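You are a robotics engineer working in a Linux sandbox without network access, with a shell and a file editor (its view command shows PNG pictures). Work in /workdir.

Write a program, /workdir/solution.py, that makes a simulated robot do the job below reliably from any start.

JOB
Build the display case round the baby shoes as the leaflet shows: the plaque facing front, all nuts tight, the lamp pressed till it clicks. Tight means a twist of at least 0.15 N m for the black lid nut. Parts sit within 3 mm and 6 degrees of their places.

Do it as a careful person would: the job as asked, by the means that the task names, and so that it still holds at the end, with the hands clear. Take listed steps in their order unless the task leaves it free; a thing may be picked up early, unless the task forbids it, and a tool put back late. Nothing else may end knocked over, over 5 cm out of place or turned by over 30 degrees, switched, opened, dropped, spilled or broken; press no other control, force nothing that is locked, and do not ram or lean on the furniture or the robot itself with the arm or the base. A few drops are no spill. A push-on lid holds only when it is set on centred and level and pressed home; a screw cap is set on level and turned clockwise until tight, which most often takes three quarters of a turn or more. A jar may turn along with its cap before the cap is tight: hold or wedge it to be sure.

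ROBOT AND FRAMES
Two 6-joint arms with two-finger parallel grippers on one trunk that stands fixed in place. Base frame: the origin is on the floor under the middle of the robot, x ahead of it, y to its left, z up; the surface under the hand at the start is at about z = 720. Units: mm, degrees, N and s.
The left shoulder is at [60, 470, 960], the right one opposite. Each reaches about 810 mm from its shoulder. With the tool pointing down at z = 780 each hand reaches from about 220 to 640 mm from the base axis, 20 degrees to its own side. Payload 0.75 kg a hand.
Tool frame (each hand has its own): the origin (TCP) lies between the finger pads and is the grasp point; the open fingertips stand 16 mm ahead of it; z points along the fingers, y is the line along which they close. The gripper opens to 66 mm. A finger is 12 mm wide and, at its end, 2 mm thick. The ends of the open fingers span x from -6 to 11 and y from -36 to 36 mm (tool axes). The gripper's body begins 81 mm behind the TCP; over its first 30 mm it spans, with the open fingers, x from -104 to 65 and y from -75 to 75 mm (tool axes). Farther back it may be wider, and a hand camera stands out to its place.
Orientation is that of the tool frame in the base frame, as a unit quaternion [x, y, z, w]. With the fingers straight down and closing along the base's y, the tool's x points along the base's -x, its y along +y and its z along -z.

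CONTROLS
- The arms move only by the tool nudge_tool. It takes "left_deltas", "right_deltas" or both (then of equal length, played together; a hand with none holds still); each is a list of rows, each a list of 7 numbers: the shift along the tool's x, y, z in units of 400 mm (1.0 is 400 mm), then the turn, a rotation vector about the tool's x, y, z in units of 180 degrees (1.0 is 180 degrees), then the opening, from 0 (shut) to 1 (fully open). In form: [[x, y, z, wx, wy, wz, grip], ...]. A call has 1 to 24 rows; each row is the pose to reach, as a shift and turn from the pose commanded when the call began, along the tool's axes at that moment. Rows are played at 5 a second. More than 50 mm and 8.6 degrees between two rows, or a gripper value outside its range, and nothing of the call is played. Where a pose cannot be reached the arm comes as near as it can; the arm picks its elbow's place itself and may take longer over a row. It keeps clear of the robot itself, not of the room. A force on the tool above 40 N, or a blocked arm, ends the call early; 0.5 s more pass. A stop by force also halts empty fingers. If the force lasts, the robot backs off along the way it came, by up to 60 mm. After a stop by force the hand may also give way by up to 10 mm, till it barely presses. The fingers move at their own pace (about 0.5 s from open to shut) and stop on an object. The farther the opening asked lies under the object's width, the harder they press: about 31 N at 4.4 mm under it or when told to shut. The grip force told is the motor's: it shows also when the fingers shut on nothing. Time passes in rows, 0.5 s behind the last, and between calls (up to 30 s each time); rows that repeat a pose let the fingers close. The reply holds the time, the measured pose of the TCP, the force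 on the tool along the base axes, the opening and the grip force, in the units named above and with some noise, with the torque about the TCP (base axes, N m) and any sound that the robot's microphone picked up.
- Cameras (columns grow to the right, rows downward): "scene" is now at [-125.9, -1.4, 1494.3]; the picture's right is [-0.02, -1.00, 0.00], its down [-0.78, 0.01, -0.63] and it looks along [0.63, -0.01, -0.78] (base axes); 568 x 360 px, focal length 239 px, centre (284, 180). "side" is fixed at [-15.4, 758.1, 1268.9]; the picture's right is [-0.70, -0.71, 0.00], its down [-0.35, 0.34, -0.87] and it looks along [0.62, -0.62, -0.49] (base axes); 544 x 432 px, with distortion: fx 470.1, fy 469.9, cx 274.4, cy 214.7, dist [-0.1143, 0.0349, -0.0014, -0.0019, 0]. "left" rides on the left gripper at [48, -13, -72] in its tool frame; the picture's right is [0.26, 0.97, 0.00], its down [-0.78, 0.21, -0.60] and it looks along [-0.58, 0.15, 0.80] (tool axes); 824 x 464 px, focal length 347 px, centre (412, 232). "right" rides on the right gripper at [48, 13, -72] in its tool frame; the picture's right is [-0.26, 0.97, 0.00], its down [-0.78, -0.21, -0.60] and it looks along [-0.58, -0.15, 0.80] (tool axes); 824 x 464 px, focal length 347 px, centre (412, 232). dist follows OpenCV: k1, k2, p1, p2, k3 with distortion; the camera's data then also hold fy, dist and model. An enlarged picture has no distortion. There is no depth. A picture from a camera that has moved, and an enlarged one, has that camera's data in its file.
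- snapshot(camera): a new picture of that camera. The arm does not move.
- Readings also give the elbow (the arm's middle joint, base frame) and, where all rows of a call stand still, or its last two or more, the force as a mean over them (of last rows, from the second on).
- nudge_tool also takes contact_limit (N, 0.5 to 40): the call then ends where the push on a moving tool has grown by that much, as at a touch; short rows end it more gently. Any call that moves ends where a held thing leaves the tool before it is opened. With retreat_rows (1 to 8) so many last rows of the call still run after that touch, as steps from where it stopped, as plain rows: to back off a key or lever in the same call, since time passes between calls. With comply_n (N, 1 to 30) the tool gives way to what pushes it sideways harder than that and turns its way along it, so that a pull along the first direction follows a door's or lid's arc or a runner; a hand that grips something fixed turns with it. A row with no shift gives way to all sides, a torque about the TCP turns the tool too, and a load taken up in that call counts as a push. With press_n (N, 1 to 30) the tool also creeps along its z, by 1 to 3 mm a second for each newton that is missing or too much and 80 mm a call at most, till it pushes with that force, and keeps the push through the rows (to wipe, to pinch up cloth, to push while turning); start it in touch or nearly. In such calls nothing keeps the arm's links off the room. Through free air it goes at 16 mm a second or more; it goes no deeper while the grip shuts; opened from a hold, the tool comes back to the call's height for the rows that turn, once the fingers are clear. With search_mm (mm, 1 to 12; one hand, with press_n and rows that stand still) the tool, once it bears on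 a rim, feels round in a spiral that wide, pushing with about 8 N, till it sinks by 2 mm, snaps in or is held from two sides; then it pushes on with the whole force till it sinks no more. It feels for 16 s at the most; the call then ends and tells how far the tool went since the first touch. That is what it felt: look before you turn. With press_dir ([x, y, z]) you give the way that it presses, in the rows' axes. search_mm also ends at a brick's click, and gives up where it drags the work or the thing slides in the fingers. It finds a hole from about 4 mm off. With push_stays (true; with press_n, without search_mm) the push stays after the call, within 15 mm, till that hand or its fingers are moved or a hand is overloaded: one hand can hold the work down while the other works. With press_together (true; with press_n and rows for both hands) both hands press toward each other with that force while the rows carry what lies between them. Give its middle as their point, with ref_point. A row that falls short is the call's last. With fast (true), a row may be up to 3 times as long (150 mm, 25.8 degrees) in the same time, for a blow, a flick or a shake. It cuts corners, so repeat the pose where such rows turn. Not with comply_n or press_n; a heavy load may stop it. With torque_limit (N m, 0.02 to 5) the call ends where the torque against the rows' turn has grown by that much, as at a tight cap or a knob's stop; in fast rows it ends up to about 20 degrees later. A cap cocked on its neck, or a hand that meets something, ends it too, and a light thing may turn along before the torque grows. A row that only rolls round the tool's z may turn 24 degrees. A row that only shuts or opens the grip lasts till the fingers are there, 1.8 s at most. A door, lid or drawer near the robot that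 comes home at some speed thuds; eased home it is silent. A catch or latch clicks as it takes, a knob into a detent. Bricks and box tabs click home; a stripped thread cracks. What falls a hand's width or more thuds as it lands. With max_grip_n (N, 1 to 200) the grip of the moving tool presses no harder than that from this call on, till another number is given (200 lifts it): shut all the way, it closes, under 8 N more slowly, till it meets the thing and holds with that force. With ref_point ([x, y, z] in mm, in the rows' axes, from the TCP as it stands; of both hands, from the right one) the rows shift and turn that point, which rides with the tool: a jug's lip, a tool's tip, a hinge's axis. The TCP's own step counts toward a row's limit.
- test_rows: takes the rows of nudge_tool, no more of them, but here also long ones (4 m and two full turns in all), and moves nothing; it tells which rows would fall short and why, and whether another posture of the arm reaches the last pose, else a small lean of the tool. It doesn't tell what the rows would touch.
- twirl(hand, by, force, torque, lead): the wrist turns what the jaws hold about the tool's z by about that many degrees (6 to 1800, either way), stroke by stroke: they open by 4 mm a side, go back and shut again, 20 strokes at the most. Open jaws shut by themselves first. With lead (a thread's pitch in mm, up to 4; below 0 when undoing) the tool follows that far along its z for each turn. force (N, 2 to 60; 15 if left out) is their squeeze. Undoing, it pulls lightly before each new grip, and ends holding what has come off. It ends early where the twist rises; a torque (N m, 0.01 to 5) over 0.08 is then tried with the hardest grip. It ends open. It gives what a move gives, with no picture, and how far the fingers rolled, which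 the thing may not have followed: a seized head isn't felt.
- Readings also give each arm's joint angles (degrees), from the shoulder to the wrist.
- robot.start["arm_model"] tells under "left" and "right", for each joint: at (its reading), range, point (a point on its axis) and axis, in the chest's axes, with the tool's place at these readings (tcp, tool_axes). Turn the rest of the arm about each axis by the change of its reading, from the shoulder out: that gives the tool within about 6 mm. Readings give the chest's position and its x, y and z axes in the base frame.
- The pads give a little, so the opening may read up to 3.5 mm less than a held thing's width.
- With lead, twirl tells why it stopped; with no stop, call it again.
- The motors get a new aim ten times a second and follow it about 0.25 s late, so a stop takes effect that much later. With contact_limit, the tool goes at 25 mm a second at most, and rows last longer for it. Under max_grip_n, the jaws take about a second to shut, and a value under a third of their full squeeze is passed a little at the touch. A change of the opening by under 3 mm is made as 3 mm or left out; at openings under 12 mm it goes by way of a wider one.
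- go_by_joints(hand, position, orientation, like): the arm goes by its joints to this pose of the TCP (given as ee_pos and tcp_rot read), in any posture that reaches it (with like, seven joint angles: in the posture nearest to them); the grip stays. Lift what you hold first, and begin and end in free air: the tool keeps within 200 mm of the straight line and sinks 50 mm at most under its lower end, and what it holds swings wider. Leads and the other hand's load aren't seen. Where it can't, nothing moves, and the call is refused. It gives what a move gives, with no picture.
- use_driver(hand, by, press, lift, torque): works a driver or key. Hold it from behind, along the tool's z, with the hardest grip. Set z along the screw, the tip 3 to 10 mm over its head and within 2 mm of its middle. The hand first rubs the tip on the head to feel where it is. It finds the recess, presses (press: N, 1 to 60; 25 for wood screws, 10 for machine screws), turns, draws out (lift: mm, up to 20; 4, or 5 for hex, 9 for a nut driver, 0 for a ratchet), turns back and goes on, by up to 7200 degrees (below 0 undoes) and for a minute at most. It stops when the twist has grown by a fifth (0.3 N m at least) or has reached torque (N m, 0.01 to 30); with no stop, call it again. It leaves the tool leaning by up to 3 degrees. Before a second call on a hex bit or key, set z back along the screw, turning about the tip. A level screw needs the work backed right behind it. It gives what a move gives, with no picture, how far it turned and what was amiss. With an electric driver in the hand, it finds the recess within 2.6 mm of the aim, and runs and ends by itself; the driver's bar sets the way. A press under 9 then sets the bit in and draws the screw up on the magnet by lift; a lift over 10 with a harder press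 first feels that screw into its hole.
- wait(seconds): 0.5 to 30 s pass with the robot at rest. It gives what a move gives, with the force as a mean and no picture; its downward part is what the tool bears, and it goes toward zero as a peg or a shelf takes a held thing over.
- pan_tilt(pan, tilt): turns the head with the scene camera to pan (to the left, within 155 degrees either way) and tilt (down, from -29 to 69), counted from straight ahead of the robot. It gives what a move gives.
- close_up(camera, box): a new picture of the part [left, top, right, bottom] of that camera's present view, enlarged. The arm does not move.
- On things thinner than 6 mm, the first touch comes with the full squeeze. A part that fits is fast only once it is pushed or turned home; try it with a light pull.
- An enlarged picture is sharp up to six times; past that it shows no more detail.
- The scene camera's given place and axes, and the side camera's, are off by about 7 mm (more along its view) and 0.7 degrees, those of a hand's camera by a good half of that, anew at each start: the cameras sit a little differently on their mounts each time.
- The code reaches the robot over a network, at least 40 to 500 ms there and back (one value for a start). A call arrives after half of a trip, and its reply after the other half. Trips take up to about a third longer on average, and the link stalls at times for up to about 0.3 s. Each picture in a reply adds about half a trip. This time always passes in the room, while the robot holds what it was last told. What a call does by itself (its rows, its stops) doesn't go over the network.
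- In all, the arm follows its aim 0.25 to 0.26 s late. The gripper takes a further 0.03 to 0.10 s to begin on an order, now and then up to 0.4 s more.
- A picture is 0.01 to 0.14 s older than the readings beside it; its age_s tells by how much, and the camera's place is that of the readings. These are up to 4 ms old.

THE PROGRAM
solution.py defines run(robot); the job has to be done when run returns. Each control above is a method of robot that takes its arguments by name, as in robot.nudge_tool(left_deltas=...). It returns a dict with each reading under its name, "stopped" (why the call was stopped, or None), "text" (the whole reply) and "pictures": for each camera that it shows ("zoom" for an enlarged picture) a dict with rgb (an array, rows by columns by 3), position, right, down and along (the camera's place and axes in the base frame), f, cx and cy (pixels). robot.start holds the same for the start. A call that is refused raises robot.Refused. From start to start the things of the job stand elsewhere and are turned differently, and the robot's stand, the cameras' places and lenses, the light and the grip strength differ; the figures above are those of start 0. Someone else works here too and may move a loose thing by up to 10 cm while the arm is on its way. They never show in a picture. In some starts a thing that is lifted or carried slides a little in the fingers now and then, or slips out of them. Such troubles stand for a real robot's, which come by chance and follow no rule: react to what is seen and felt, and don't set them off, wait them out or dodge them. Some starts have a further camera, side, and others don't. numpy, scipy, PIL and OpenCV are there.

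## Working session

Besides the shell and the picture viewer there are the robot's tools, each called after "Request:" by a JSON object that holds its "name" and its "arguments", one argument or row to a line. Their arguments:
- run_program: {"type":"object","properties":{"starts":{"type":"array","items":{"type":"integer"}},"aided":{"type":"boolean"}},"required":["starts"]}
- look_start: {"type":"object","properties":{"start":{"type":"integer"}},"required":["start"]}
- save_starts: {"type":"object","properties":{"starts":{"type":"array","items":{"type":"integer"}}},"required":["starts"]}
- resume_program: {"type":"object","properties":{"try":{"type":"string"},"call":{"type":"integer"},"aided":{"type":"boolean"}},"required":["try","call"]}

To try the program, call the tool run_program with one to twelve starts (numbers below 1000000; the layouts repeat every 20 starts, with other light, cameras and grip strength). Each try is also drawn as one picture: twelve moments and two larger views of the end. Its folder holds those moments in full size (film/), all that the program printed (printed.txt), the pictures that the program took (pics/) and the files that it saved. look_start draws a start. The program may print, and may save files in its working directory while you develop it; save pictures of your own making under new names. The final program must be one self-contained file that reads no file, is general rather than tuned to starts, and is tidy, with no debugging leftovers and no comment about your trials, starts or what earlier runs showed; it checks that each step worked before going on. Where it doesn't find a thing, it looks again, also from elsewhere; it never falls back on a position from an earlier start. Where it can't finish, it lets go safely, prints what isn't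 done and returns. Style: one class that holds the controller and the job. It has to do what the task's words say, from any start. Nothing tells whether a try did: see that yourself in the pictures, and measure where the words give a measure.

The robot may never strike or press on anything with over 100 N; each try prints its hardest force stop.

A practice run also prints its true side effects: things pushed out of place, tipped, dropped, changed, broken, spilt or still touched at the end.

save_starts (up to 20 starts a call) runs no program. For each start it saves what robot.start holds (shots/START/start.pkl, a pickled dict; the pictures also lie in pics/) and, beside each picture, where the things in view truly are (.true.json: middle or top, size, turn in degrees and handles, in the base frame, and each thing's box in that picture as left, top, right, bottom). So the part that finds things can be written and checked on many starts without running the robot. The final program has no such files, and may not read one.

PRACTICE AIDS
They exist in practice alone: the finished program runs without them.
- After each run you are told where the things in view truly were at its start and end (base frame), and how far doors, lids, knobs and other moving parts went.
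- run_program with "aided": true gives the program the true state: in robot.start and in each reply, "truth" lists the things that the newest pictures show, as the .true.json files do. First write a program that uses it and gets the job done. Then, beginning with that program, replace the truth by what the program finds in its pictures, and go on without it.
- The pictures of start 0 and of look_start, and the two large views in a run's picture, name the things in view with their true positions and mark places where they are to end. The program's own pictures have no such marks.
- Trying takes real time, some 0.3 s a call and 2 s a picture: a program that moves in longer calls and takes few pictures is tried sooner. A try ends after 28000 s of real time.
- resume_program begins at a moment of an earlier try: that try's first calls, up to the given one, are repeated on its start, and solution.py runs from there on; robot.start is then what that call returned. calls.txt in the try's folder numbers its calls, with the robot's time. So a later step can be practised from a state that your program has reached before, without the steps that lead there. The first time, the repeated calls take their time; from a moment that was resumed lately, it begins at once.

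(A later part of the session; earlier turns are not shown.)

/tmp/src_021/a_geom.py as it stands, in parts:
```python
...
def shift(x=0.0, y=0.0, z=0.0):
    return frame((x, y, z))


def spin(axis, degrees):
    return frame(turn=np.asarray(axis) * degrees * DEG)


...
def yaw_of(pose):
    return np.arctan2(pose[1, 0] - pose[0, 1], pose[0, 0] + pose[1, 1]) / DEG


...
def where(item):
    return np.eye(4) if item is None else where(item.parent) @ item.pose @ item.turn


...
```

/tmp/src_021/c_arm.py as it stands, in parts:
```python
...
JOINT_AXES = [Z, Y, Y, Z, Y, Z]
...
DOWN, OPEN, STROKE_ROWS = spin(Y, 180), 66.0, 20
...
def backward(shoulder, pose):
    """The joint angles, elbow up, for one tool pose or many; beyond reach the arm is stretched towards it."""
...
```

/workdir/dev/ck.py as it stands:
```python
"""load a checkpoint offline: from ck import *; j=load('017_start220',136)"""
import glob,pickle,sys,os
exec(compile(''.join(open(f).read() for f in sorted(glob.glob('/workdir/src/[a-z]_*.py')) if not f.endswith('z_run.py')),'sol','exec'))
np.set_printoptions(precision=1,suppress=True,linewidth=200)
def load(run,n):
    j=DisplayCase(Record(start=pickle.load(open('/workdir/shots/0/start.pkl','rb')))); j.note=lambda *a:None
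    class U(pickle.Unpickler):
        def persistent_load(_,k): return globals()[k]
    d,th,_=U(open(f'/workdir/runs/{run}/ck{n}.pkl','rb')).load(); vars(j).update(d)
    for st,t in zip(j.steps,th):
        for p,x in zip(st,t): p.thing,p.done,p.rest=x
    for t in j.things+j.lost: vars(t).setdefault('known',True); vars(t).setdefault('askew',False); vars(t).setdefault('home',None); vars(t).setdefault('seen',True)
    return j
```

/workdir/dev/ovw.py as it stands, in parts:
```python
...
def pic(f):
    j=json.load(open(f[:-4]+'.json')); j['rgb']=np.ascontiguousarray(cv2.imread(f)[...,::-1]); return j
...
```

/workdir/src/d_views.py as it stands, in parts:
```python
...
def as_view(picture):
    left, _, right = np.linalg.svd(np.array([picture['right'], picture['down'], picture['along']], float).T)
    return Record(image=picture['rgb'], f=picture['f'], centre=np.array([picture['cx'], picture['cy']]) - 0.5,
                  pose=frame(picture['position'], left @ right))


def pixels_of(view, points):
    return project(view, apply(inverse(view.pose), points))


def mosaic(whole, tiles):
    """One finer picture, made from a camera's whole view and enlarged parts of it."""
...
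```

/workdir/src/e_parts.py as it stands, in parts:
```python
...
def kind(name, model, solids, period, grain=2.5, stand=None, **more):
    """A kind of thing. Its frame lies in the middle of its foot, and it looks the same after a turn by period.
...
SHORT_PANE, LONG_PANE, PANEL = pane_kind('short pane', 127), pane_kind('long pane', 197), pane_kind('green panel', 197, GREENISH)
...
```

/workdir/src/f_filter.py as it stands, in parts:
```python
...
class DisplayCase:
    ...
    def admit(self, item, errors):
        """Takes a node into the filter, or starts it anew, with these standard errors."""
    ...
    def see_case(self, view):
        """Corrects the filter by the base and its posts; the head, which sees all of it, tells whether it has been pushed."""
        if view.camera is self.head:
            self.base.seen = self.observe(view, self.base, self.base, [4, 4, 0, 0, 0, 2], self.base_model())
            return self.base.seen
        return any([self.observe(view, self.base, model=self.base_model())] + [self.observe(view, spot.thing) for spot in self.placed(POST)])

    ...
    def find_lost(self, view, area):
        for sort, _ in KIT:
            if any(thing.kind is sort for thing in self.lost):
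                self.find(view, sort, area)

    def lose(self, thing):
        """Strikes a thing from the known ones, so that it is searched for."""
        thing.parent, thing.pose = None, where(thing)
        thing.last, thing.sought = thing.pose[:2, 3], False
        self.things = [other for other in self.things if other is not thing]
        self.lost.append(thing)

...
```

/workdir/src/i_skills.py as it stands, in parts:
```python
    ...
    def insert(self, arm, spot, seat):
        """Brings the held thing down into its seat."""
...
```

```bash
cd /workdir && cat src/b_edges.py src/g_motion.py
```

```text
# ---------------------------------------------------------------- edge models

# How a thing's colour differs from its surroundings; ANY where that is not known.
ANY, BRIGHT, DARK = np.zeros(3), np.ones(3) / 3 ** 0.5, -np.ones(3) / 3 ** 0.5
REDDISH, YELLOWISH, GREENISH = np.array([[1.2, -1.2, 0.0], [0.8, 0.4, -1.2], [-1.1, 0.2, -0.1]])
# An edge shows wherever one of its faces does, only on the outline, always, or as the outline of tinted glass.
SHARP, SMOOTH, ALWAYS, TINTED = range(4)
# What a clear pane makes of the colour behind it, and the axes (light, red, green) in which such steps are compared.
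GLASS_PASSES, GLASS_ADDS = np.array([0.72, 0.79, 0.79]), 22.0
HUES = np.array([[1, 1, 1], [2, -1, -1], [0, 1, -1]]).T / [27, 5.6, 3.5]


def edges(starts, ends, face_a, face_b, tone=ANY, kind=SHARP, crease=BRIGHT, weight=1.0):
    """Rows of: start, end, the two faces' normals, outline tone, tone of face a against b, kind, weight."""
    columns = [np.broadcast_to(np.asarray(c, float), (len(starts), 3))
               for c in (starts, ends, face_a, face_b, tone, crease)]
    return np.hstack(columns + [np.tile([kind, weight], (len(starts), 1))])


def rectangle(length, width, x=0.0, y=0.0):
    return np.array([[1, 1], [-1, 1], [-1, -1], [1, -1]]) * [length / 2, width / 2] + [x, y]


def circle(radius, x=0.0, y=0.0, sides=24):
    angles = np.arange(sides) * 2 * np.pi / sides
    return np.c_[np.cos(angles), np.sin(angles)] * radius + [x, y]


def loop(outline, z):
    """The corners of an anticlockwise outline, the corners after them, and the sides' outward normals."""
    corners = np.c_[outline, np.full(len(outline), float(z))]
    following = np.roll(corners, -1, 0)
    return corners, following, unit(np.cross(following - corners, Z))


def prism(outline, low, high, tone=ANY, kind=SHARP, weight=1.0, crease=BRIGHT):
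    top, top_next, normals = loop(outline, high)
    foot, foot_next, _ = loop(outline, low)
    upright = SMOOTH if len(outline) > 16 else kind
    return np.vstack([edges(top, top_next, Z, normals, tone, kind, crease, weight),
                      edges(foot, foot_next, -Z, normals, tone, kind, ANY, weight),
                      edges(foot, top, normals, np.roll(normals, 1, 0), tone, upright, ANY, weight)])


def rim(outline, z, tone=ANY, weight=1.0):
    """The upper edge of a hole or recess."""
    corners, following, normals = loop(outline, z)
    return edges(corners, following, Z, -normals, tone, weight=weight)


def border(points, facing, tone, weight=1.0):
    """A line on a surface that faces that way; what lies to the line's left has the tone."""
    points = np.asarray(points, float)
    outward = unit(np.cross(np.diff(points, axis=0), facing))
    return edges(points[:-1], points[1:], facing, unit(facing + 0.01 * outward), tone, SHARP, tone, weight)


def patch(outline, z, tone, weight=1.0):
    """The border of a level patch of colour."""
    corners = loop(outline, z)[0]
    return border(np.vstack([corners, corners[:1]]), Z, tone, weight)


def rounded(points, tone):
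    """The outline of a smooth body that is stretched over the points."""
    hull = ConvexHull(points)
    pairs = [(face, other, [k for k in corners if k in hull.simplices[other]])
             for face, corners in enumerate(hull.simplices) for other in hull.neighbors[face] if face < other]
    faces, others, ends = (np.array(column) for column in zip(*pairs))
    return edges(points[ends[:, 0]], points[ends[:, 1]], hull.equations[faces, :3], hull.equations[others, :3], tone, SMOOTH)


def moved(model, pose):
    """The edge model of a thing that has this pose."""
    rows = model.copy()
    rows[:, :6] = apply(pose, model[:, :6].reshape(-1, 2, 3)).reshape(-1, 6)
    rows[:, 6:12] = (model[:, 6:12].reshape(-1, 2, 3) @ pose[:3, :3].T).reshape(-1, 6)
    return rows


def project(view, points):
    """Pixels of points given in the camera's frame."""
    return points[..., :2] / np.maximum(points[..., 2:], 1.0) * view.f + view.centre


def visible_samples(view, model, pose, solids, spacing, whole=False):
    """Points along the model's visible edges; its pose and the solids are given in the camera's frame.

    With whole, those outside the picture are kept too.
    """
    eye = inverse(pose)[:3, 3]
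    middle = (model[:, :3] + model[:, 3:6]) / 2
    front_a = np.sum(unit(eye - middle) * model[:, 6:9], 1) > 0
    front_b = np.sum(unit(eye - middle) * model[:, 9:12], 1) > 0
    kind = model[:, 18]
    shown = (kind == ALWAYS) | (front_a != front_b) | (front_a & (kind == SHARP))
    model, crease = model[shown], (front_a & front_b)[shown]
    ends = apply(pose, model[:, :6].reshape(-1, 2, 3))
    length = np.linalg.norm(np.diff(project(view, ends), axis=1)[:, 0], axis=1)
    length = np.where(ends[..., 2].min(1) < 10, 800, np.minimum(length, 3000))
    counts = np.maximum(np.round(length / spacing), length > spacing / 4).astype(int)
    index = np.repeat(np.arange(len(model)), counts)
    along = (np.arange(len(index)) - np.repeat(np.cumsum(counts) - counts, counts) + 0.5) / counts[index]
    rows, crease = model[index], crease[index, None]
    direction = unit(rows[:, 3:6] - rows[:, :3])
    points = rows[:, :3] + (rows[:, 3:6] - rows[:, :3]) * along[:, None]
    seen = apply(pose, points)
    pixels = project(view, seen)
    tangents = unit(project(view, apply(pose, points + 0.1 * direction)) - pixels)
    normals = tangents[:, ::-1] * [-1, 1]
    within_a = np.cross(direction, rows[:, 6:9])
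    within_a *= -np.sign(np.sum(within_a * rows[:, 9:12], 1, keepdims=True))
    inward = np.where(crease & within_a.any(1, keepdims=True), within_a, -unit(rows[:, 6:9] + rows[:, 9:12]))
    normals *= np.sign(np.sum((project(view, apply(pose, points + 0.1 * inward)) - pixels) * normals, 1, keepdims=True))
    height, width = view.image.shape[:2]
    keep = (seen[:, 2] > 10) & (whole | np.all((pixels > 3) & (pixels < [width - 4, height - 4]), 1))
    keep[keep] = ~hidden(seen[keep], solids)
    share = np.minimum(length[index] / counts[index] / spacing, 1.0)
    return Record(points=points[keep], pixels=pixels[keep], normals=normals[keep], tinted=rows[keep, 18] == TINTED,
                  tones=np.where(crease, rows[:, 15:18], rows[:, 12:15])[keep], weights=(rows[:, 19] * share)[keep],
                  span=np.minimum(length[index] / counts[index], spacing)[keep])


def tint_steps(profile, slope, width):
    """The profiles' slopes towards the colour that glass would give them, and how well the whole step suits glass."""
    ahead, behind = (profile[:, np.clip(np.arange(profile.shape[1]) + side * width, 0, profile.shape[1] - 1)] for side in (1, -1))
    expected, found = (behind * (GLASS_PASSES - 1) + GLASS_ADDS) @ HUES, (ahead - behind) @ HUES
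    return 7 * np.sum(slope @ HUES * unit(expected), 2), np.exp(-np.sum((found - 0.9 * expected) ** 2, 2) / 5)


def edge_candidates(view, samples, reach, faint, keep=4):
    """For each sample the offsets along its normal of the nearby picture edges, and their worth (0 to 1)."""
    stride, blur = 1.0 if reach > 12 else 0.5, max(1.0 if samples.tinted.any() else 0.7, reach / 25)
    offsets = np.arange(-reach - 2, reach + 2.01, stride)
    tangents = samples.normals[:, ::-1] * [-1, 1] * samples.span[:, None]
    profile, alongs = 0.0, np.linspace(-0.4, 0.4, 9 if samples.tinted.any() else 5)
    for along in alongs:
        grid = (samples.pixels + along * tangents)[:, None] + samples.normals[:, None] * offsets[None, :, None]
        profile = profile + cv2.remap(view.image, grid.astype(np.float32), None, cv2.INTER_LINEAR,
                                      borderMode=cv2.BORDER_REPLICATE).astype(np.float32) / len(alongs)
    profile = cv2.GaussianBlur(profile, (0, 1), blur / stride)
    slope = np.gradient(profile, stride, axis=1)
    signed = np.einsum('ijk,ik->ij', slope, samples.tones)
    strength, suits = np.where(samples.tones.any(1)[:, None], signed, np.linalg.norm(slope, axis=2)), np.ones(signed.shape)
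    strength[samples.tinted], suits[samples.tinted] = tint_steps(profile[samples.tinted], slope[samples.tinted], round(2 * blur / stride))
    before, here, after = strength[:, :-2], strength[:, 1:-1], strength[:, 2:]
    peaks = np.where((here > before) & (here >= after), np.maximum(here, 0), 0) * suits[:, 1:-1]
    best = np.argsort(-peaks, 1)[:, :keep]
    before, here, after, peaks = (np.take_along_axis(a, best, 1) for a in (before, here, after, peaks))
    refined = np.clip(0.5 * (before - after) / np.minimum(before - 2 * here + after, -1e-6), -0.5, 0.5)
    worth = peaks ** 2 / (peaks ** 2 + faint ** 2)
    return offsets[1:-1][best] + refined * stride, worth * np.sqrt(peaks / np.maximum(peaks[:, :1], 1e-6))


def fit_edges(view, model, start, doubt, solids, faint, tries=1500):
    """Lays an edge model onto a picture. start is its expected pose in the camera's frame, doubt that pose's covariance.

    Returns the step from start, its covariance, and how much of the model's visible edges lies on edges of the picture.
    """
    root, random = np.linalg.cholesky(doubt), np.random.default_rng(0)
    x, spread = np.zeros(6), np.eye(6)
    fit = Record(step=np.zeros(6), doubt=doubt, pose=start, match=0.0, support=0.0, shown=0.0)
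    size = np.ptp(model[:, :3], axis=0).max() * view.f / max(np.linalg.norm(start[:3, 3]), 100)
    for _ in range(6):
        samples = visible_samples(view, model, fit.pose, solids, np.clip(size / 14, 4, 12))
        if len(samples.points) < 4:
            break
        seen, weights = apply(fit.pose, samples.points), samples.weights
        across = np.c_[samples.normals, -np.sum(samples.normals * seen[:, :2], 1) / seen[:, 2]] * view.f / seen[:, 2:]
        across = across @ fit.pose[:3, :3]
        slopes = np.c_[across @ fit.pose[:3, :3].T @ start[:3, :3], np.cross(samples.points, across) * DEG] @ root
        sigma = np.sqrt(np.percentile(np.sum(slopes @ spread * slopes, 1), 75))
        reach = float(np.clip(np.ceil(2.5 * sigma), 4, 90))
        offsets, worth = edge_candidates(view, samples, reach, faint, 4 if reach < 20 else 8)

        def agreement(steps, width, some=slice(None)):
            gaps = ((steps @ slopes[some].T)[..., None] - offsets[some]).astype(np.float32)
            return worth[some] * np.exp(gaps ** 2 * np.float32(-0.5 / width ** 2))

        def merit(steps, width, some=slice(None)):
            near = agreement(steps, width, some).max(-1)
            return near @ weights[some] * (weights.sum() / weights[some].sum()) - 0.5 * np.sum((x + steps) ** 2, -1)

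        def settle(step, width, last):
            while True:
                for _ in range(3):
                    near = agreement(step, width)
                    near = near / (near.sum(1, keepdims=True) + 0.15) * weights[:, None] / width ** 2
                    information = slopes.T * near.sum(1) @ slopes + np.eye(6)
                    step = np.linalg.solve(information, slopes.T @ np.sum(near * offsets, 1) - x)
                if width <= last:
                    return step, information
                width = max(last, width * 0.6)

        last, seeds = max(0.7, reach / 20), np.zeros((1, 6))
        if reach > 5:
            draws = random.multivariate_normal(np.zeros(6), spread, tries)
            some = random.permutation(len(slopes))[:100]
            seeds = np.vstack([seeds, draws[np.argsort(-merit(draws, reach / 7, some))[:6]]])
        step, information = max((settle(seed, max(reach / 6, 1.2), last) for seed in seeds), key=lambda s: merit(s[0], last * 1.3))
        x, left = x + step, np.linalg.inv(information)
        support = agreement(step, 1.0).max(1) @ weights
        fit = Record(step=root @ x, doubt=root @ left @ root.T, pose=nudged(start, root @ x), surprise=x @ x,
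                     match=support / weights.sum(), support=support, shown=weights.sum())
        if reach <= 5 and np.percentile(np.abs(slopes @ step), 90) < 1.0:
            break
        spread = spread / 12 + left if reach > 14 else left
    return fit

    # ------------------------------------------------------------ moving an arm

    def take_readings(self, arm, reply):
        read = frame(reply[arm.name + '_ee_pos'], Rotation.from_quat(reply[arm.name + '_tcp_rot']).as_matrix())
        joints = backward(arm.shoulder, read)
        if arm.joints is not None:
            kept = np.exp(-np.linalg.norm(joints - arm.joints) / 40)
            arm.tool.pose = nudged(shift(), kept * step_between(shift(), arm.tool.pose))
            self.doubt[arm.tool.slot] *= kept
            self.doubt[:, arm.tool.slot] *= kept
            self.loosen(arm.tool, POSTURE_ERROR * np.sqrt(1 - kept ** 2))
        arm.joints, arm.gap, arm.reply = joints, reply[arm.name + '_finger_gap'], reply
        for seat, axis, angle in zip(arm.seats, JOINT_AXES, joints):
            seat.turn = spin(axis, angle)

    def joints_for(self, arm, pose):
        """The joint readings at which the tool truly has this pose."""
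        joints = backward(arm.shoulder, pose)
        for _ in range(3):
            true = np.eye(4)
            for seat, axis, angle in zip(arm.seats, JOINT_AXES, joints):
                true = true @ seat.pose @ spin(axis, angle)
            joints = backward(arm.shoulder, forward(arm.shoulder, joints) @ inverse(true @ arm.seats[6].pose @ arm.tool.pose) @ pose)
        return joints

    def aim_for(self, arm, joints, sense, push=0.0):
        """The pose to command so that the joints, coming in this sense, rest at these angles and the tool pushes down (N)."""
        trim = (arm.trim[0] * (1 - sense) + arm.trim[1] * (1 + sense)) / 2
        aim = joints - sag(joints) + sense * FRICTION_BAND - trim
        if push:
            tip = apply(where(arm.tool), PAD)
            levers = [np.cross(pose[:3, :3] @ axis, tip - pose[:3, 3])[2] for (_, pose), axis in zip(chain(arm.tool), JOINT_AXES)]
            aim -= push * np.array(levers) / 1000 / STIFFNESS
        return forward(arm.shoulder, aim)

    def send(self, arm, aims, **options):
        """Plays commanded poses as rows."""
        rows = [(step_between(arm.command, aim) / [400, 400, 400, 180, 180, 180]).tolist() + [arm.opening / OPEN] for aim in aims]
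        reply = self.robot.nudge_tool(**{arm.name + '_deltas': rows}, **options)
        self.take_readings(arm, reply)
        arm.command, arm.parked = aims[-1], False
        self.clicks += any(line.startswith('heard') and ('snap' in line or 'click' in line) for line in reply['text'].splitlines())
        reply['stopped'] = reply['stopped'] or ('out of reach' if 'out of reach' in reply['text'] else None)
        if reply['stopped']:
            arm.command, arm.in_step = self.aim_for(arm, arm.joints, np.zeros(6)), False
        if arm.held is not None and arm.gap < least_gap(arm.held.kind):
            thing, arm.held = arm.held, None
            self.lose(thing)
            raise RuntimeError(f'the {thing.kind.name} slipped out of the fingers')
        return reply

    def follow(self, arm, poses, learn=True, **options):
        """Takes the tool through true poses, one for each row; in free air it learns from how far it ends off the last."""
        aims, joints = [arm.command], arm.joints
        for pose in poses:
            joints, before = self.joints_for(arm, pose), joints
            sense = np.clip((joints - before) / 0.04, -1, 1)
            last, step = aims[-1], step_between(aims[-1], self.aim_for(arm, joints, sense))
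            pieces = int(max(np.linalg.norm(step[:3]) / 49, np.linalg.norm(step[3:]) / 8.4)) + 1
            aims += [nudged(last, step * (k + 1) / pieces) for k in range(pieces)]
        for first in range(1, len(aims), STROKE_ROWS + 1):
            reply = self.send(arm, aims[first:first + STROKE_ROWS + 1], **options)
            if reply['stopped']:
                return reply
        if learn and arm.in_step and np.abs(arm.joints - joints).max() < 2.5:
            arm.trim = np.clip(arm.trim + 0.6 * (arm.joints - joints) * np.array([3 - sense, 3 + sense]) / 4, -2, 2)
        return reply

    def line(self, start, end, pace):
        """Poses along a straight line, slower towards its end."""
        step = step_between(start, end)
        count = int(max(np.linalg.norm(step[:3]) / pace, np.linalg.norm(step[3:]) / 7)) + 2
        shares = np.minimum(np.arange(1, count + 1) / (count - 0.7), 1)
        return [nudged(start, step * share) for share in shares]

    def move(self, arm, *goals, pace=30.0, **options):
        poses = [where(arm.tool)]
        for goal in goals:
            poses += self.line(poses[-1], goal, pace)
        return self.follow(arm, poses[1:], **options)

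    def miss(self, arm, goal):
        return step_between(goal, where(arm.tool))

    def jump(self, arm, pose):
        """Goes by the joints, after which the commanded pose is known again."""
        arm.trim = np.zeros((2, 6))
        aim = self.aim_for(arm, self.joints_for(arm, pose), np.zeros(6))
        self.take_readings(arm, self.robot.go_by_joints(hand=arm.name, position=aim[:3, 3].tolist(),
                                                        orientation=Rotation.from_matrix(aim[:3, :3]).as_quat().tolist()))
        arm.command, arm.in_step = aim, True

    def set_opening(self, arm, opening, **options):
        arm.opening = float(np.clip(opening, 0, OPEN))
        return self.send(arm, [arm.command] * 2, **options)

    def load_solids(self, arm):
        """The gripper and what it holds, in the tool's frame."""
        load = NOTHING if arm.held is None else apply(arm.grip.pose @ arm.held.pose, arm.held.kind.solids)
        return np.vstack([hand_solids(max(arm.gap, arm.opening), -arm.side), load])

    def within_reach(self, arm, pose):
        """The pose, drawn towards the shoulder as far as it has to be."""
        wrist = wrist_of(pose) - where(arm.seats[0])[:3, 3]
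        share = np.sqrt(max(REACH ** 2 - wrist[2] ** 2, 0)) / np.linalg.norm(wrist[:2])
        return shift(*(wrist[:2] * min(share - 1, 0))) @ pose

    def swing(self, arm, start, end):
        """Poses along a straight line, on which the tool turns the way that its joints allow."""
        first, last = backward(arm.shoulder, start), backward(arm.shoulder, end)
        turn = last - first
        angle = max(np.linalg.norm(step_between(start, end)[3:]), abs(turn[5] - turn[0]))
        count = int(max(np.linalg.norm(end[:3, 3] - start[:3, 3]) / 36, angle / 7.5)) + 1
        return [self.within_reach(arm, frame(start[:3, 3] + (end[:3, 3] - start[:3, 3]) * share,
                                             forward(arm.shoulder, first + turn * share)[:3, :3]))
                for share in np.arange(1, count + 1) / count]

    def leaned(self, arm, poses):
        """Tool poses, leaned about the pads towards the shoulder as far as it takes to reach them, but by 10 degrees at most."""
        shoulder, pads = where(arm.seats[0])[:3, 3], poses[..., :3, 3] + poses[..., :3, :3] @ PAD
        out, up = wrist_of(poses) - shoulder, wrist_of(poses) - pads
        angles = np.clip((np.linalg.norm(out, axis=-1, keepdims=True) - REACH + 2) / 180, 0, 10 * DEG)
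        turns, leaned = Rotation.from_rotvec(unit(np.cross(out, up)) * angles).as_matrix(), poses.copy()
        leaned[..., :3, :3] = turns @ poses[..., :3, :3]
        leaned[..., :3, 3] = pads - leaned[..., :3, :3] @ PAD
        return leaned

    def travel(self, arm, goal):
        """Goes to a pose in free air, over the things on the table where they are in the way."""
        solids, obstacles = self.load_solids(arm), self.obstacles(arm.held)
        start, goal = where(arm.tool), self.within_reach(arm, goal)
        room = min(18, *(clearance(apply(pose, solids), obstacles, 25) - 1 for pose in (start, goal)))
        for rise in range(0, 220, 20):
            level = min(start[2, 3], goal[2, 3]) + rise
            ends = [self.within_reach(arm, shift(z=max(level - pose[2, 3], 0)) @ pose) for pose in (start, goal)]
            across = self.swing(arm, *ends)
            if all(clearance(apply(pose, solids), obstacles, 25) > max(room, 2) for pose in across):
                break
        poses = self.line(start, ends[0], 30) if ends[0][2, 3] > start[2, 3] + 1 else []
        if not arm.in_step:
            if poses:
                self.follow(arm, poses)
            self.jump(arm, ends[0])
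            poses = []
        arm.trim *= 0.7
        reply = self.follow(arm, poses + across + self.line(ends[1], goal, 30))
        if reply['stopped'] == 'out of reach' and np.linalg.norm(self.miss(arm, goal)[:3]) < 60:
            self.jump(arm, goal)
        elif reply['stopped']:
            raise RuntimeError(f'the {arm.name} arm was stopped on its way: {reply["stopped"]}')
        if arm.held is not None:
            self.loosen(arm.grip, [0.4, 0, 0.4, 0, 1, 0])

    def park(self, arm):
        pose = shift(300, 520 * arm.side, 1020) @ DOWN
        if self.mat is None:
            self.jump(arm, pose)
        elif not arm.parked:
            self.travel(arm, pose)
        arm.parked, arm.watched = True, []

    def other(self, arm):
        return self.arms[arm is self.arms[0]]

    def make_way(self, arm):
        """Parks the other arm, so that this one can work."""
        arm.watched = []
        self.park(self.other(arm))
```

```bash
cd /workdir && ls runs/022_start288/pics | grep png | sed -n '480,760p' | tr '\n' ' '; echo; sed -n 490,520p runs/022_start288/calls.txt | cut -c1-150; cat dev/ovw.py | head -30
```

```text
490 700.2 s nudge_tool
491 701.6 s nudge_tool
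492 703.5 s nudge_tool
493 703.8 s snapshot
494 705.2 s nudge_tool
495 706.4 s nudge_tool
496 708.0 s nudge_tool
497 708.4 s close_up
498 712.2 s nudge_tool
499 712.5 s snapshot
500 713.0 s close_up
501 713.5 s close_up
502 713.9 s close_up
503 714.4 s close_up
504 714.9 s close_up
505 715.3 s close_up
506 723.0 s nudge_tool
507 723.3 s snapshot
508 728.0 s nudge_tool
509 728.3 s snapshot
510 734.5 s nudge_tool
511 735.5 s nudge_tool
512 735.8 s snapshot
513 738.9 s nudge_tool
514 739.2 s snapshot
515 744.2 s nudge_tool
516 744.5 s snapshot
517 749.5 s nudge_tool
518 749.8 s snapshot
519 753.2 s nudge_tool
520 753.5 s close_up
"""Rebuilds the first overview of a try from its pictures."""
import json,glob,os,cv2,numpy as np
def pic(f):
    j=json.load(open(f[:-4]+'.json')); j['rgb']=np.ascontiguousarray(cv2.imread(f)[...,::-1]); return j
def overview_files(d):
    fs=sorted(glob.glob(d+'/pics/*.png'),key=lambda f:int(os.path.basename(f).split('_')[0])); fs=[f for f in fs if not os.path.basename(f).startswith('000')]
    while 'zoom' not in fs[1]: fs=fs[1:]
    out=[fs[0]]
    for f in fs[1:]:
        if 'zoom' not in f: break
        out.append(f)
    return out
```

```bash
cd /workdir && ls runs/022_start288/pics | grep png | sort -n | tail -62 | tr '\n' ' '
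```

```text
527_zoom.png 528_left.png 532_right.png 534_right.png 540_right.png 544_zoom.png 546_scene.png 547_zoom.png 548_zoom.png 549_zoom.png 550_zoom.png 551_zoom.png 552_zoom.png 554_right.png 556_right.png 559_right.png 561_right.png 563_right.png 565_right.png 568_zoom.png 570_right.png 572_right.png 574_right.png 579_zoom.png 581_scene.png 582_zoom.png 583_zoom.png 584_zoom.png 585_zoom.png 586_zoom.png 587_zoom.png 589_right.png 591_zoom.png 593_right.png 595_right.png 597_right.png 602_zoom.png 604_scene.png 605_zoom.png 606_zoom.png 607_zoom.png 608_zoom.png 609_zoom.png 610_zoom.png 612_right.png 614_zoom.png 616_right.png 618_right.png 620_right.png 625_zoom.png 627_scene.png 628_zoom.png 629_zoom.png 630_zoom.png 631_zoom.png 632_zoom.png 633_zoom.png 635_right.png 637_zoom.png 639_right.png 641_right.png 643_right.png 
```

```bash
cd /workdir && cat > /tmp/t4.py <<'E'
exec(open('/workdir/dev/ck.py').read())
sys.path.insert(0,'/workdir/dev')
from ovw import pic
d='/workdir/runs/022_start288'
j=load('022_start288',482)
j.note=lambda *a:print(*a)
V=[as_view(pic(d+'/pics/'+f)) for f in ['546_scene.png']+[f'{k}_zoom.png' for k in range(547,553)]]
v=mosaic(V[0],V[1:]); v.camera=j.head
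for a in j.arms:
    a.joints=backward(a.shoulder,shift(300,520*a.side,1020)@DOWN)
    for s,ax,q in zip(a.seats,JOINT_AXES,a.joints): s.turn=spin(ax,q)
pane=[t for t in j.things if t.kind is SHORT_PANE and t.parent is None][0]
home=where(pane); print(home)
j.lose(pane)
j.see_case(v)
old=j.sight
def sight(view,thing,model=None):
    f=old(view,thing,model); print('  ',thing.kind.name,where(thing)[:3,3],round(yaw_of(where(thing))),round(f.match,2),round(f.support),f.step); return f
j.sight=sight
j.find_lost(v,j.area)
c=pixels_of(v,home[None,:3,3])[0].astype(int)
cv2.imwrite('/tmp/a.png',cv2.resize(v.image[c[1]-120:c[1]+80,c[0]-200:c[0]+200,::-1],None,fx=3,fy=3))
for dx in (-20,-14,-7,0,7,14,20):
    pane.pose=home@shift(dx); j.admit(pane,[3,.5,.3,.3,.3,.5]); j.sight(v,pane);j.sight(v,pane,SHORT_PANE.portrait)
E
python3 /tmp/t4.py
```

```text
[[   0.    -1.    -0.   561.7]
 [   1.     0.     0.  -270.7]
 [  -0.    -0.     1.   730. ]
 [   0.     0.     0.     1. ]]
   short pane [ 562.  -270.8  730. ] 90 0.49 51 [ 1.9  2.5  3.3  1.   0.1 -0.3]
   short pane [ 526.  -270.8  730. ] 90 0.46 47 [ 0.7 -2.9 -1.6 -0.6  0.4 -0.3]
   short pane [ 343.2 -267.8  730. ] 90 0.32 33 [-1.7  0.9  0.5 -0.2  0.1 -0.1]
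   short pane [ 349.6 -271.5  720. ] 90 0.34 35 [-4.1  1.4  1.   0.   0.1  0.1]
   short pane [ 343.2 -179.3  730. ] 90 0.42 40 [ 3.4 -2.5  1.7  0.6  0.3 -0.1]
   short pane [ 349.6 -181.8  720. ] 90 0.41 39 [ 4.4 -0.8  4.2  0.7  0.3 -0.5]
   short pane [ 631.  -270.8  730. ] 90 0.55 58 [ 1.8  1.1  1.7  0.2  0.5 -0.6]
   short pane [ 343.2 -330.8  730. ] 90 0.35 36 [-4.8  0.6  0.5  0.2 -0.2  0.1]
   short pane [ 349.6 -335.4  720. ] 90 0.35 37 [ 5.2  1.5  1.3 -0.3  0.3 -0.3]
   short pane [ 343.2 -194.3  730. ] 90 0.37 35 [-2.1 -3.7 -0.1  0.7 -0.2  0.1]
   short pane [ 349.6 -197.   720. ] 90 0.37 35 [-1.7 -2.3  1.7  0.4  0.1 -0.3]
   short pane [ 343.2 -282.8  730. ] 90 0.33 35 [-7.6  0.7  0.5  0.3  0.3 -0.1]
   short pane [ 349.6 -286.7  720. ] 90 0.33 35 [-4.1  0.5 -0.5 -0.4  0.1  0. ]
   short pane [ 343.2 -297.8  730. ] 90 0.33 35 [-4.5  1.2  1.3  0.1  0.2 -0.2]
   short pane [ 349.6 -301.9  720. ] 90 0.33 35 [-5.9  0.7 -0.1 -0.2  0.3 -0.2]
   short pane [ 343.2 -345.8  730. ] 90 0.39 42 [-3.8 -3.6  0.8  1.1 -0.2  0.7]
   short pane [ 349.6 -350.6  720. ] 90 0.39 41 [-4.2 -4.3 -1.2 -0.3  0.1 -0. ]
   short pane [ 343.2 -312.8  730. ] 90 0.35 36 [-1.8  0.6  0.3 -0.4  0.2 -0.4]
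   short pane [ 349.6 -317.1  720. ] 90 0.35 36 [-4.   1.1  0.6 -0.1  0.1 -0.2]
   short pane [ 343.2 -116.3  730. ] 90 0.4 38 [-0.9  0.2 -1.2 -0.1 -0.   0.1]
   short pane [ 349.6 -117.9  720. ] 90 0.4 37 [-0.1  1.3  0.1  0.1 -0.2  0.1]
   short pane [ 562.  -270.8  730. ] 88 0.48 50 [1.6 2.  2.6 0.8 0.2 1.6]
   short pane [ 544.  -273.8  730. ] 68 0.4 40 [ 4.  -5.5  0.5  0.3  0.1 -7.6]
   short pane [ 634.  -270.8  730. ] 92 0.55 58 [ 1.9  4.   1.7  0.2  0.5 -2.7]
   short pane [ 343.2 -176.3  730. ] 88 0.41 39 [ 0.4 -2.5  1.7  0.6  0.3  1.7]
   short pane [ 349.6 -178.7  720. ] 88 0.4 38 [ 1.4 -0.9  3.8  0.6  0.3  1.4]
   short pane [ 343.2 -270.8  730. ] 92 0.35 36 [-7.8  0.7 -0.2 -0.1  0.  -2.1]
   short pane [ 349.6 -274.5  720. ] 92 0.34 36 [-7.3  1.7  0.9 -0.2  0.  -2.1]
   short pane [ 343.2 -191.3  730. ] 92 0.39 37 [ 4.9 -2.9  1.5  0.5 -0.  -2.2]
   short pane [ 349.6 -193.9  720. ] 92 0.35 34 [-0.9 -2.4  1.5  0.4 -0.  -2.5]
   short pane [ 526.  -270.8  730. ] 88 0.46 47 [ 0.7 -3.1 -1.9 -0.6  0.4  1.7]
   short pane [ 561.7 -290.7  730.1] 90 0.28 12 [ 6.3 -0.4  0.9  0.1 -0.1 -0.1]
   short pane [ 561.7 -290.7  730.1] 90 0.41 43 [ 4.9  0.8  1.7  0.4 -0.4 -0.4]
   short pane [ 561.7 -284.7  730. ] 90 0.28 12 [ 0.3 -0.6  0.6 -0.1 -0.1 -0. ]
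   short pane [ 561.7 -284.7  730. ] 90 0.41 43 [-1.1  0.7  1.6  0.3 -0.3 -0.3]
   short pane [ 561.7 -277.7  730. ] 90 0.28 12 [-6.6 -0.6  0.6 -0.1 -0.1 -0.1]
   short pane [ 561.7 -277.7  730. ] 90 0.39 41 [-8.1  0.5  1.3  0.2 -0.3 -0.2]
   short pane [ 561.7 -270.7  730. ] 90 0.17 7 [ 2.9 -1.   0.1  0.  -0.  -0. ]
   short pane [ 561.7 -270.7  730. ] 90 0.46 47 [ 0.9  0.5  1.1  0.1  0.3 -0.2]
   short pane [ 561.8 -263.7  729.9] 90 0.15 6 [ 1.5 -1.1  0.   0.  -0.  -0. ]
   short pane [ 561.8 -263.7  729.9] 90 0.46 48 [-6.1  0.2  0.8  0.   0.2 -0.2]
   short pane [ 561.8 -256.7  729.9] 90 0.16 7 [ 0.1 -1.1 -0.1 -0.  -0.   0. ]
   short pane [ 561.8 -256.7  729.9] 90 0.34 34 [ 0.2 -0.5  0.3  0.1 -0.2 -0. ]
   short pane [ 561.8 -250.7  729.8] 90 0.16 7 [-0.7 -1.1  0.1  0.  -0.1 -0. ]
   short pane [ 561.8 -250.7  729.8] 90 0.32 31 [ 1.6 -0.8 -0.1  0.1 -0.2  0.1]
```

View /tmp/a.png

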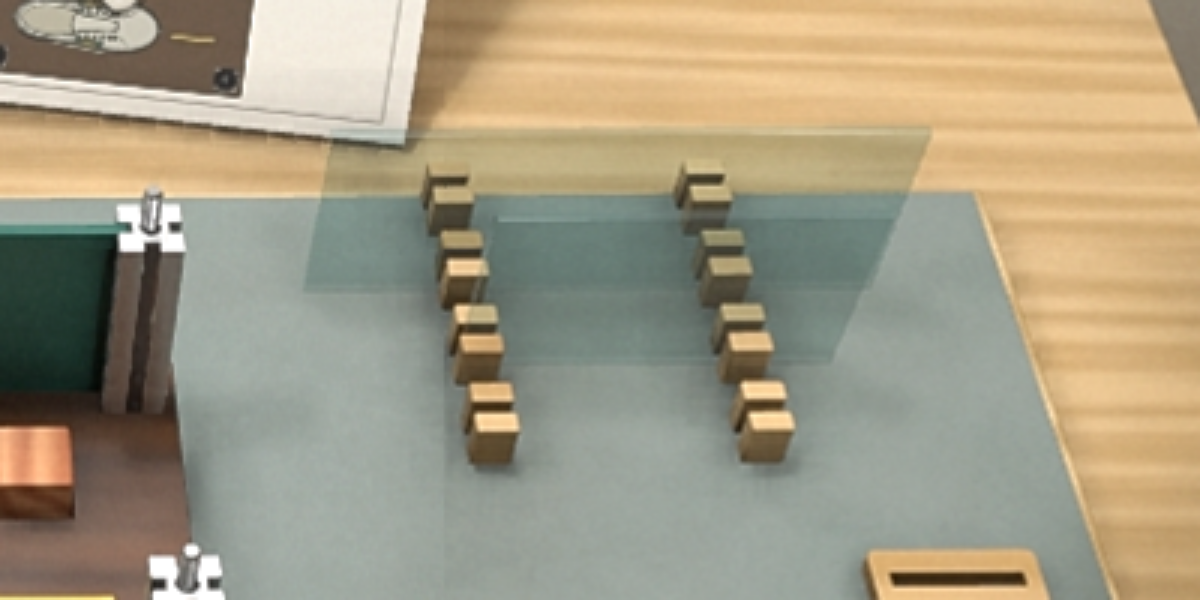

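```bash
cd /workdir && for s in 284 296 286 291; do echo == $s; grep -nE "SETBACK|PLAN|found|TURN|DROP|ESCAPE|FAIL" runs/022_start$s/log.txt | tail -n +19 | cut -c1-170 | head -24; done; ls runs/022_start284/ck* runs/022_start296/ck*; ls runs/022_start286/ runs/022_start286/film
```

```text
== 284
36:[30 t53] PLAN shoe [32. 26. -3.] right tilt -25.0 hold [15.   0.  16.3] cost 2.5  
58:[59 t89] PLAN shoe [-32.  26.  -3.] right tilt 15.0 hold [15.   0.  15.5] cost 3.17  
82:[85 t119] PLAN plaque [-36. -71.  -8.] right tilt 5.0 hold [-10.    0.   21.5] cost 0.75  
87:[96 t135] DROP plaque [ 369.8 -176.3  775.2] [ 0.4 -0.   0.9]
88:[97 t136] SETBACK dropped on purpose
91:[107 t142] found plaque [182.1 -59.3 -21.8] [-0. -0.  1.] [-1.  0. -0.] scene 0.6 20.43
92:[107 t142] SETBACK no plaque is found within reach
95:[115 t142] found plaque [182.1 -59.4 -21.8] [-0.  0.  1.] [-1.  0. -0.] scene 0.6 20.4
96:[115 t142] SETBACK no plaque is found within reach
99:[123 t142] found plaque [182.2 -59.4 -21.8] [-0.  0.  1.] [-1.  0. -0.] scene 0.6 20.49
100:[123 t142] SETBACK no plaque is found within reach
103:[131 t142] found plaque [182.2 -59.4 -21.8] [-0.  0.  1.] [-1.  0. -0.] scene 0.6 20.41
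104:[131 t142] SETBACK no plaque is found within reach
105:[131 t142] FAIL no plaque is found within reach
== 296
36:[30 t66] PLAN shoe [32. 26. -3.] right tilt 0.0 hold [ 0.  0. 14.] cost 0.45  
41:[34 t72] SETBACK the shoe is not where it was
44:[44 t79] found shoe [ -76.3 -286.   -21.9] [-0.  0.  1.] [1. 0. 0.] scene 0.81 49.78
45:[44 t79] PLAN shoe [32. 26. -3.] right tilt -5.0 hold [ 0.   0.  14.5] cost 0.47  
69:[69 t120] PLAN shoe [-32.  26.  -3.] right tilt 0.0 hold [ 0.  0. 14.] cost 1.61  
93:[94 t157] PLAN plaque [-36. -71.  -8.] right tilt -15.0 hold [-10.    0.   22.5] cost 0.64  
99:[104 t175] DROP plaque [ 379.8 -387.3  772.4] [-0.5 -0.   0.9]
100:[105 t176] SETBACK dropped on purpose
103:[115 t183] found plaque [192.3 -71.5 -31.7] [ 0. -0.  1.] [-1.  0.  0.] scene 0.6 17.71
104:[115 t183] SETBACK no plaque is found within reach
107:[123 t183] found plaque [192.3 -71.6 -31.7] [ 0. -0.  1.] [-1.  0.  0.] scene 0.62 17.7
108:[123 t183] SETBACK no plaque is found within reach
111:[131 t183] found plaque [192.4 -71.6 -31.7] [ 0. -0.  1.] [-1.  0.  0.] scene 0.62 17.72
112:[131 t183] SETBACK no plaque is found within reach
115:[139 t183] found plaque [192.4 -71.6 -31.7] [ 0. -0.  1.] [-1.  0.  0.] scene 0.6 17.7
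116:[139 t183] SETBACK no plaque is found within reach
117:[139 t183] FAIL no plaque is found within reach
== 286
36:[30 t60] PLAN shoe [32. 26. -3.] right tilt -20.0 hold [ 0.   0.  15.9] cost 1.54  
57:[56 t94] PLAN shoe [-32.  26.  -3.] right tilt 5.0 hold [ 0.   0.  14.5] cost 1.85  
65:[67 t113] DROP shoe [ 471.4 -290.6  796.6] [-0.3  0.   0.9]
66:[68 t115] SETBACK dropped on purpose
69:[78 t120] found shoe [  11.1 -238.2  -21.8] [-0.  0.  1.] [1. 0. 0.] scene 0.8 46.64
70:[78 t120] PLAN shoe [-32.  26.  -3.] right tilt 0.0 hold [25.  0. 15.] cost 9.96  
75:[82 t131] SETBACK the shoe is not where it was
78:[92 t138] found shoe [ -42.2 -214.6  -21.8] [-0.  0.  1.] [ 1. -0.  0.] scene 0.81 47.95
79:[92 t138] PLAN shoe [-32.  26.  -3.] right tilt 5.0 hold [ 0.   0.  14.5] cost 0.61  
103:[117 t172] PLAN plaque [-36. -71.  -8.] right tilt -15.0 hold [-10.    0.   22.5] cost 0.65  
125:[142 t204] PLAN cube [ 28. -71.  -8.] right tilt 5.0 hold [ 0.   0.  17.5] cost 1.21  
146:[167 t236] PLAN post [  70.  -105.    -5.2] right tilt -20.0 hold [ 0.   0.  56.9] cost 1.04  
181:[206 t292] PLAN post [ 70.  105.   -5.2] left tilt -35.0 hold [ 0.   0.  72.8] cost 3.65  
228:[258 t363] PLAN post [ -70.  -105.    -5.2] right tilt -30.0 hold [ 0.   0.  72.5] cost 2.28  
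268:[300 t421] PLAN post [-70.  105.   -5.2] right tilt 35.0 hold [ 0.   0.  57.8] cost 5.36  
302:[337 t467] PLAN green panel [70.  0.  0.] right tilt 20.0 hold [-15.    0.   58.9] cost 2.78  
447:[402 t529] PLAN short pane [  0. 105.   0.] right tilt -35.0 hold [-15.    0.   59.8] cost 4.76  
452:[415 t554] DROP short pane [ 527.1 -323.8  752.1] [-0.  0.  1.]
453:[416 t556] SETBACK dropped on purpose
467:[439 t593] found short pane [  -8.  -422.4  -31.8] [-0. -0.  1.] [-0.  1.  0.] right 0.61 47.31
476:[443 t601] PLAN short pane [  0. 105.   0.] right tilt -35.0 hold [15.   0.  59.8] cost 3.34  
479:[450 t613] SETBACK the short pane is not where it was
482:[462 t626] found short pane [  10.9 -423.7  -31.6] [-0. -0.  1.] [-0.  1.  0.] right 0.61 60.2
491:[466 t634] PLAN short pane [  0. 105.   0.] right tilt -30.0 hold [30.   0.  59.5] cost 4.6 pass 
== 291
36:[30 t55] PLAN shoe [32. 26. -3.] right tilt -20.0 hold [ 0.   0.  15.9] cost 1.59  
57:[56 t87] PLAN shoe [-32.  26.  -3.] right tilt -5.0 hold [ 0.   0.  14.5] cost 2.15  
78:[81 t116] PLAN plaque [-36. -71.  -8.] right tilt -15.0 hold [-10.    0.   22.5] cost 0.64  
100:[108 t148] PLAN cube [ 28. -71.  -8.] right tilt -5.0 hold [ 0.   0.  17.5] cost 1.16  
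121:[135 t182] PLAN post [  70.  -105.    -5.2] right tilt -20.0 hold [ 0.   0.  56.9] cost 0.92  
156:[173 t230] PLAN post [ 70.  105.   -5.2] left tilt -15.0 hold [ 0.   0.  56.5] cost 0.9  
164:[184 t249] DROP base belief
169:[189 t260] SETBACK the base is not where it was
213:[232 t305] PLAN post [ 70.  105.   -5.2] left tilt 0.0 hold [ 0.  0. 55.] cost 0.22  
217:[234 t312] SETBACK the post is not where it was
220:[244 t317] found post [ 76.  133.9 -21.9] [0. 0. 1.] [-0.  1. -0.] scene 0.84 104.49
221:[244 t317] PLAN post [ 70.  105.   -5.2] left tilt 0.0 hold [ 0.  0. 55.] cost 0.35  
256:[281 t362] PLAN post [ -70.  -105.    -5.2] left tilt -30.0 hold [ 0.   0.  72.5] cost 2.46  
292:[320 t413] PLAN post [-70.  105.   -5.2] right tilt -30.0 hold [ 0.   0.  72.5] cost 2.65  
335:[363 t470] PLAN green panel [70.  0.  0.] right tilt -15.0 hold [-15.    0.   58.5] cost 2.34  
462:[428 t522] PLAN short pane [  0. 105.   0.] right tilt -40.0 hold [-45.    0.   59.9] cost 4.91 pass 
608:[510 t602] PLAN short pane [   0. -105.    0.] right tilt 0.0 hold [ 0.  0. 57.] cost 0.19  
749:[576 t658] PLAN long pane [-70.   0.   0.] right tilt 0.0 hold [ 0.  0. 57.] cost 0.16  
903:[642 t715] PLAN lid [ 0.   0.  76.5] left tilt 5.0 hold [ 0.  0. 13.] cost 0.31  
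934:[669 t748] PLAN nut [  70.  -105.    81.5] left tilt -40.0 hold [ 0.   0.  10.4] cost 4.64  
958:[701 t804] TURN right tilt -0.0 rows 20
1057:[779 t964] PLAN nut [ 70.  105.   81.5] left tilt 0.0 hold [0.  0.  7.5] cost 2.1  
1081:[805 t995] TURN left tilt -0.0 rows 20
1148:[883 t1157] PLAN nut [ -70.  -105.    81.5] left tilt -20.0 hold [0.  0.  9.4] cost 2.84  
runs/022_start284/ck30.pkl
runs/022_start284/ck59.pkl
runs/022_start284/ck85.pkl
runs/022_start296/ck30.pkl
runs/022_start296/ck69.pkl
runs/022_start296/ck94.pkl
runs/022_start286/:
calls.txt
ck117.pkl
ck142.pkl
ck167.pkl
ck206.pkl
ck258.pkl
ck30.pkl
ck300.pkl
ck337.pkl
ck402.pkl
ck56.pkl
film
film.png
kept.pkl
log.txt
moves.pkl
ov
pics
printed.txt
solution.py

runs/022_start286/film:
00_0s.png
01_41s.png
02_72s.png
03_113s.png
04_145s.png
05_204s.png
06_258s.png
07_360s.png
08_500s.png
09_618s.png
10_652s.png
11_730s.png
```

```bash
cd /workdir && python3 - <<'E'
import cv2,glob,numpy as np
def last(d,pat):
    fs=sorted(glob.glob(d+'/pics/*'+pat+'.png'),key=lambda f:int(f.split('/')[-1].split('_')[0])); return fs
a=last('runs/022_start286','right')
print(a[-22:])
E
ls runs/022_start286/ov | tail -32 | tr '\n' ' '; ls runs/022_start291/ov | sed -n '25,45p' | tr '\n' ' '
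```

```text
['runs/022_start286/pics/474_right.png', 'runs/022_start286/pics/476_right.png', 'runs/022_start286/pics/479_right.png', 'runs/022_start286/pics/482_right.png', 'runs/022_start286/pics/486_right.png', 'runs/022_start286/pics/488_right.png', 'runs/022_start286/pics/490_right.png', 'runs/022_start286/pics/505_right.png', 'runs/022_start286/pics/509_right.png', 'runs/022_start286/pics/511_right.png', 'runs/022_start286/pics/513_right.png', 'runs/022_start286/pics/529_right.png', 'runs/022_start286/pics/533_right.png', 'runs/022_start286/pics/535_right.png', 'runs/022_start286/pics/537_right.png', 'runs/022_start286/pics/552_right.png', 'runs/022_start286/pics/554_right.png', 'runs/022_start286/pics/556_right.png', 'runs/022_start286/pics/558_right.png', 'runs/022_start286/pics/562_right.png', 'runs/022_start286/pics/564_right.png', 'runs/022_start286/pics/566_right.png']
0395.jpg 0400.jpg 0401.jpg 0402.jpg 0406.jpg 0408.jpg 0414.jpg 0418.jpg 0428.jpg 0430.jpg 0432.jpg 0434.jpg 0441.jpg 0443.jpg 0445.jpg 0447.jpg 0452.jpg 0464.jpg 0466.jpg 0468.jpg 0470.jpg 0475.jpg 0487.jpg 0489.jpg 0491.jpg 0493.jpg 0498.jpg 0510.jpg 0516.jpg 0518.jpg 0520.jpg 0522.jpg 0080.jpg 0081.jpg 0084.jpg 0086.jpg 0092.jpg 0094.jpg 0095.jpg 0097.jpg 0098.jpg 0107.jpg 0108.jpg 0111.jpg 0113.jpg 0118.jpg 0121.jpg 0122.jpg 0124.jpg 0125.jpg 0134.jpg 0135.jpg 0137.jpg 
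```

```bash
cd /workdir && python3 - <<'E'
import cv2,numpy as np
ims=[cv2.imread(f) for f in ['runs/022_start286/pics/474_right.png','runs/022_start286/pics/476_right.png','runs/022_start291/ov/0135.jpg','runs/022_start291/ov/0134.jpg']]
ims=[cv2.resize(i,(824,464)) for i in ims]
cv2.imwrite('/tmp/a.jpg',np.vstack([np.hstack(ims[:2]),np.hstack(ims[2:])]))
E
```

```text
(no output)
```

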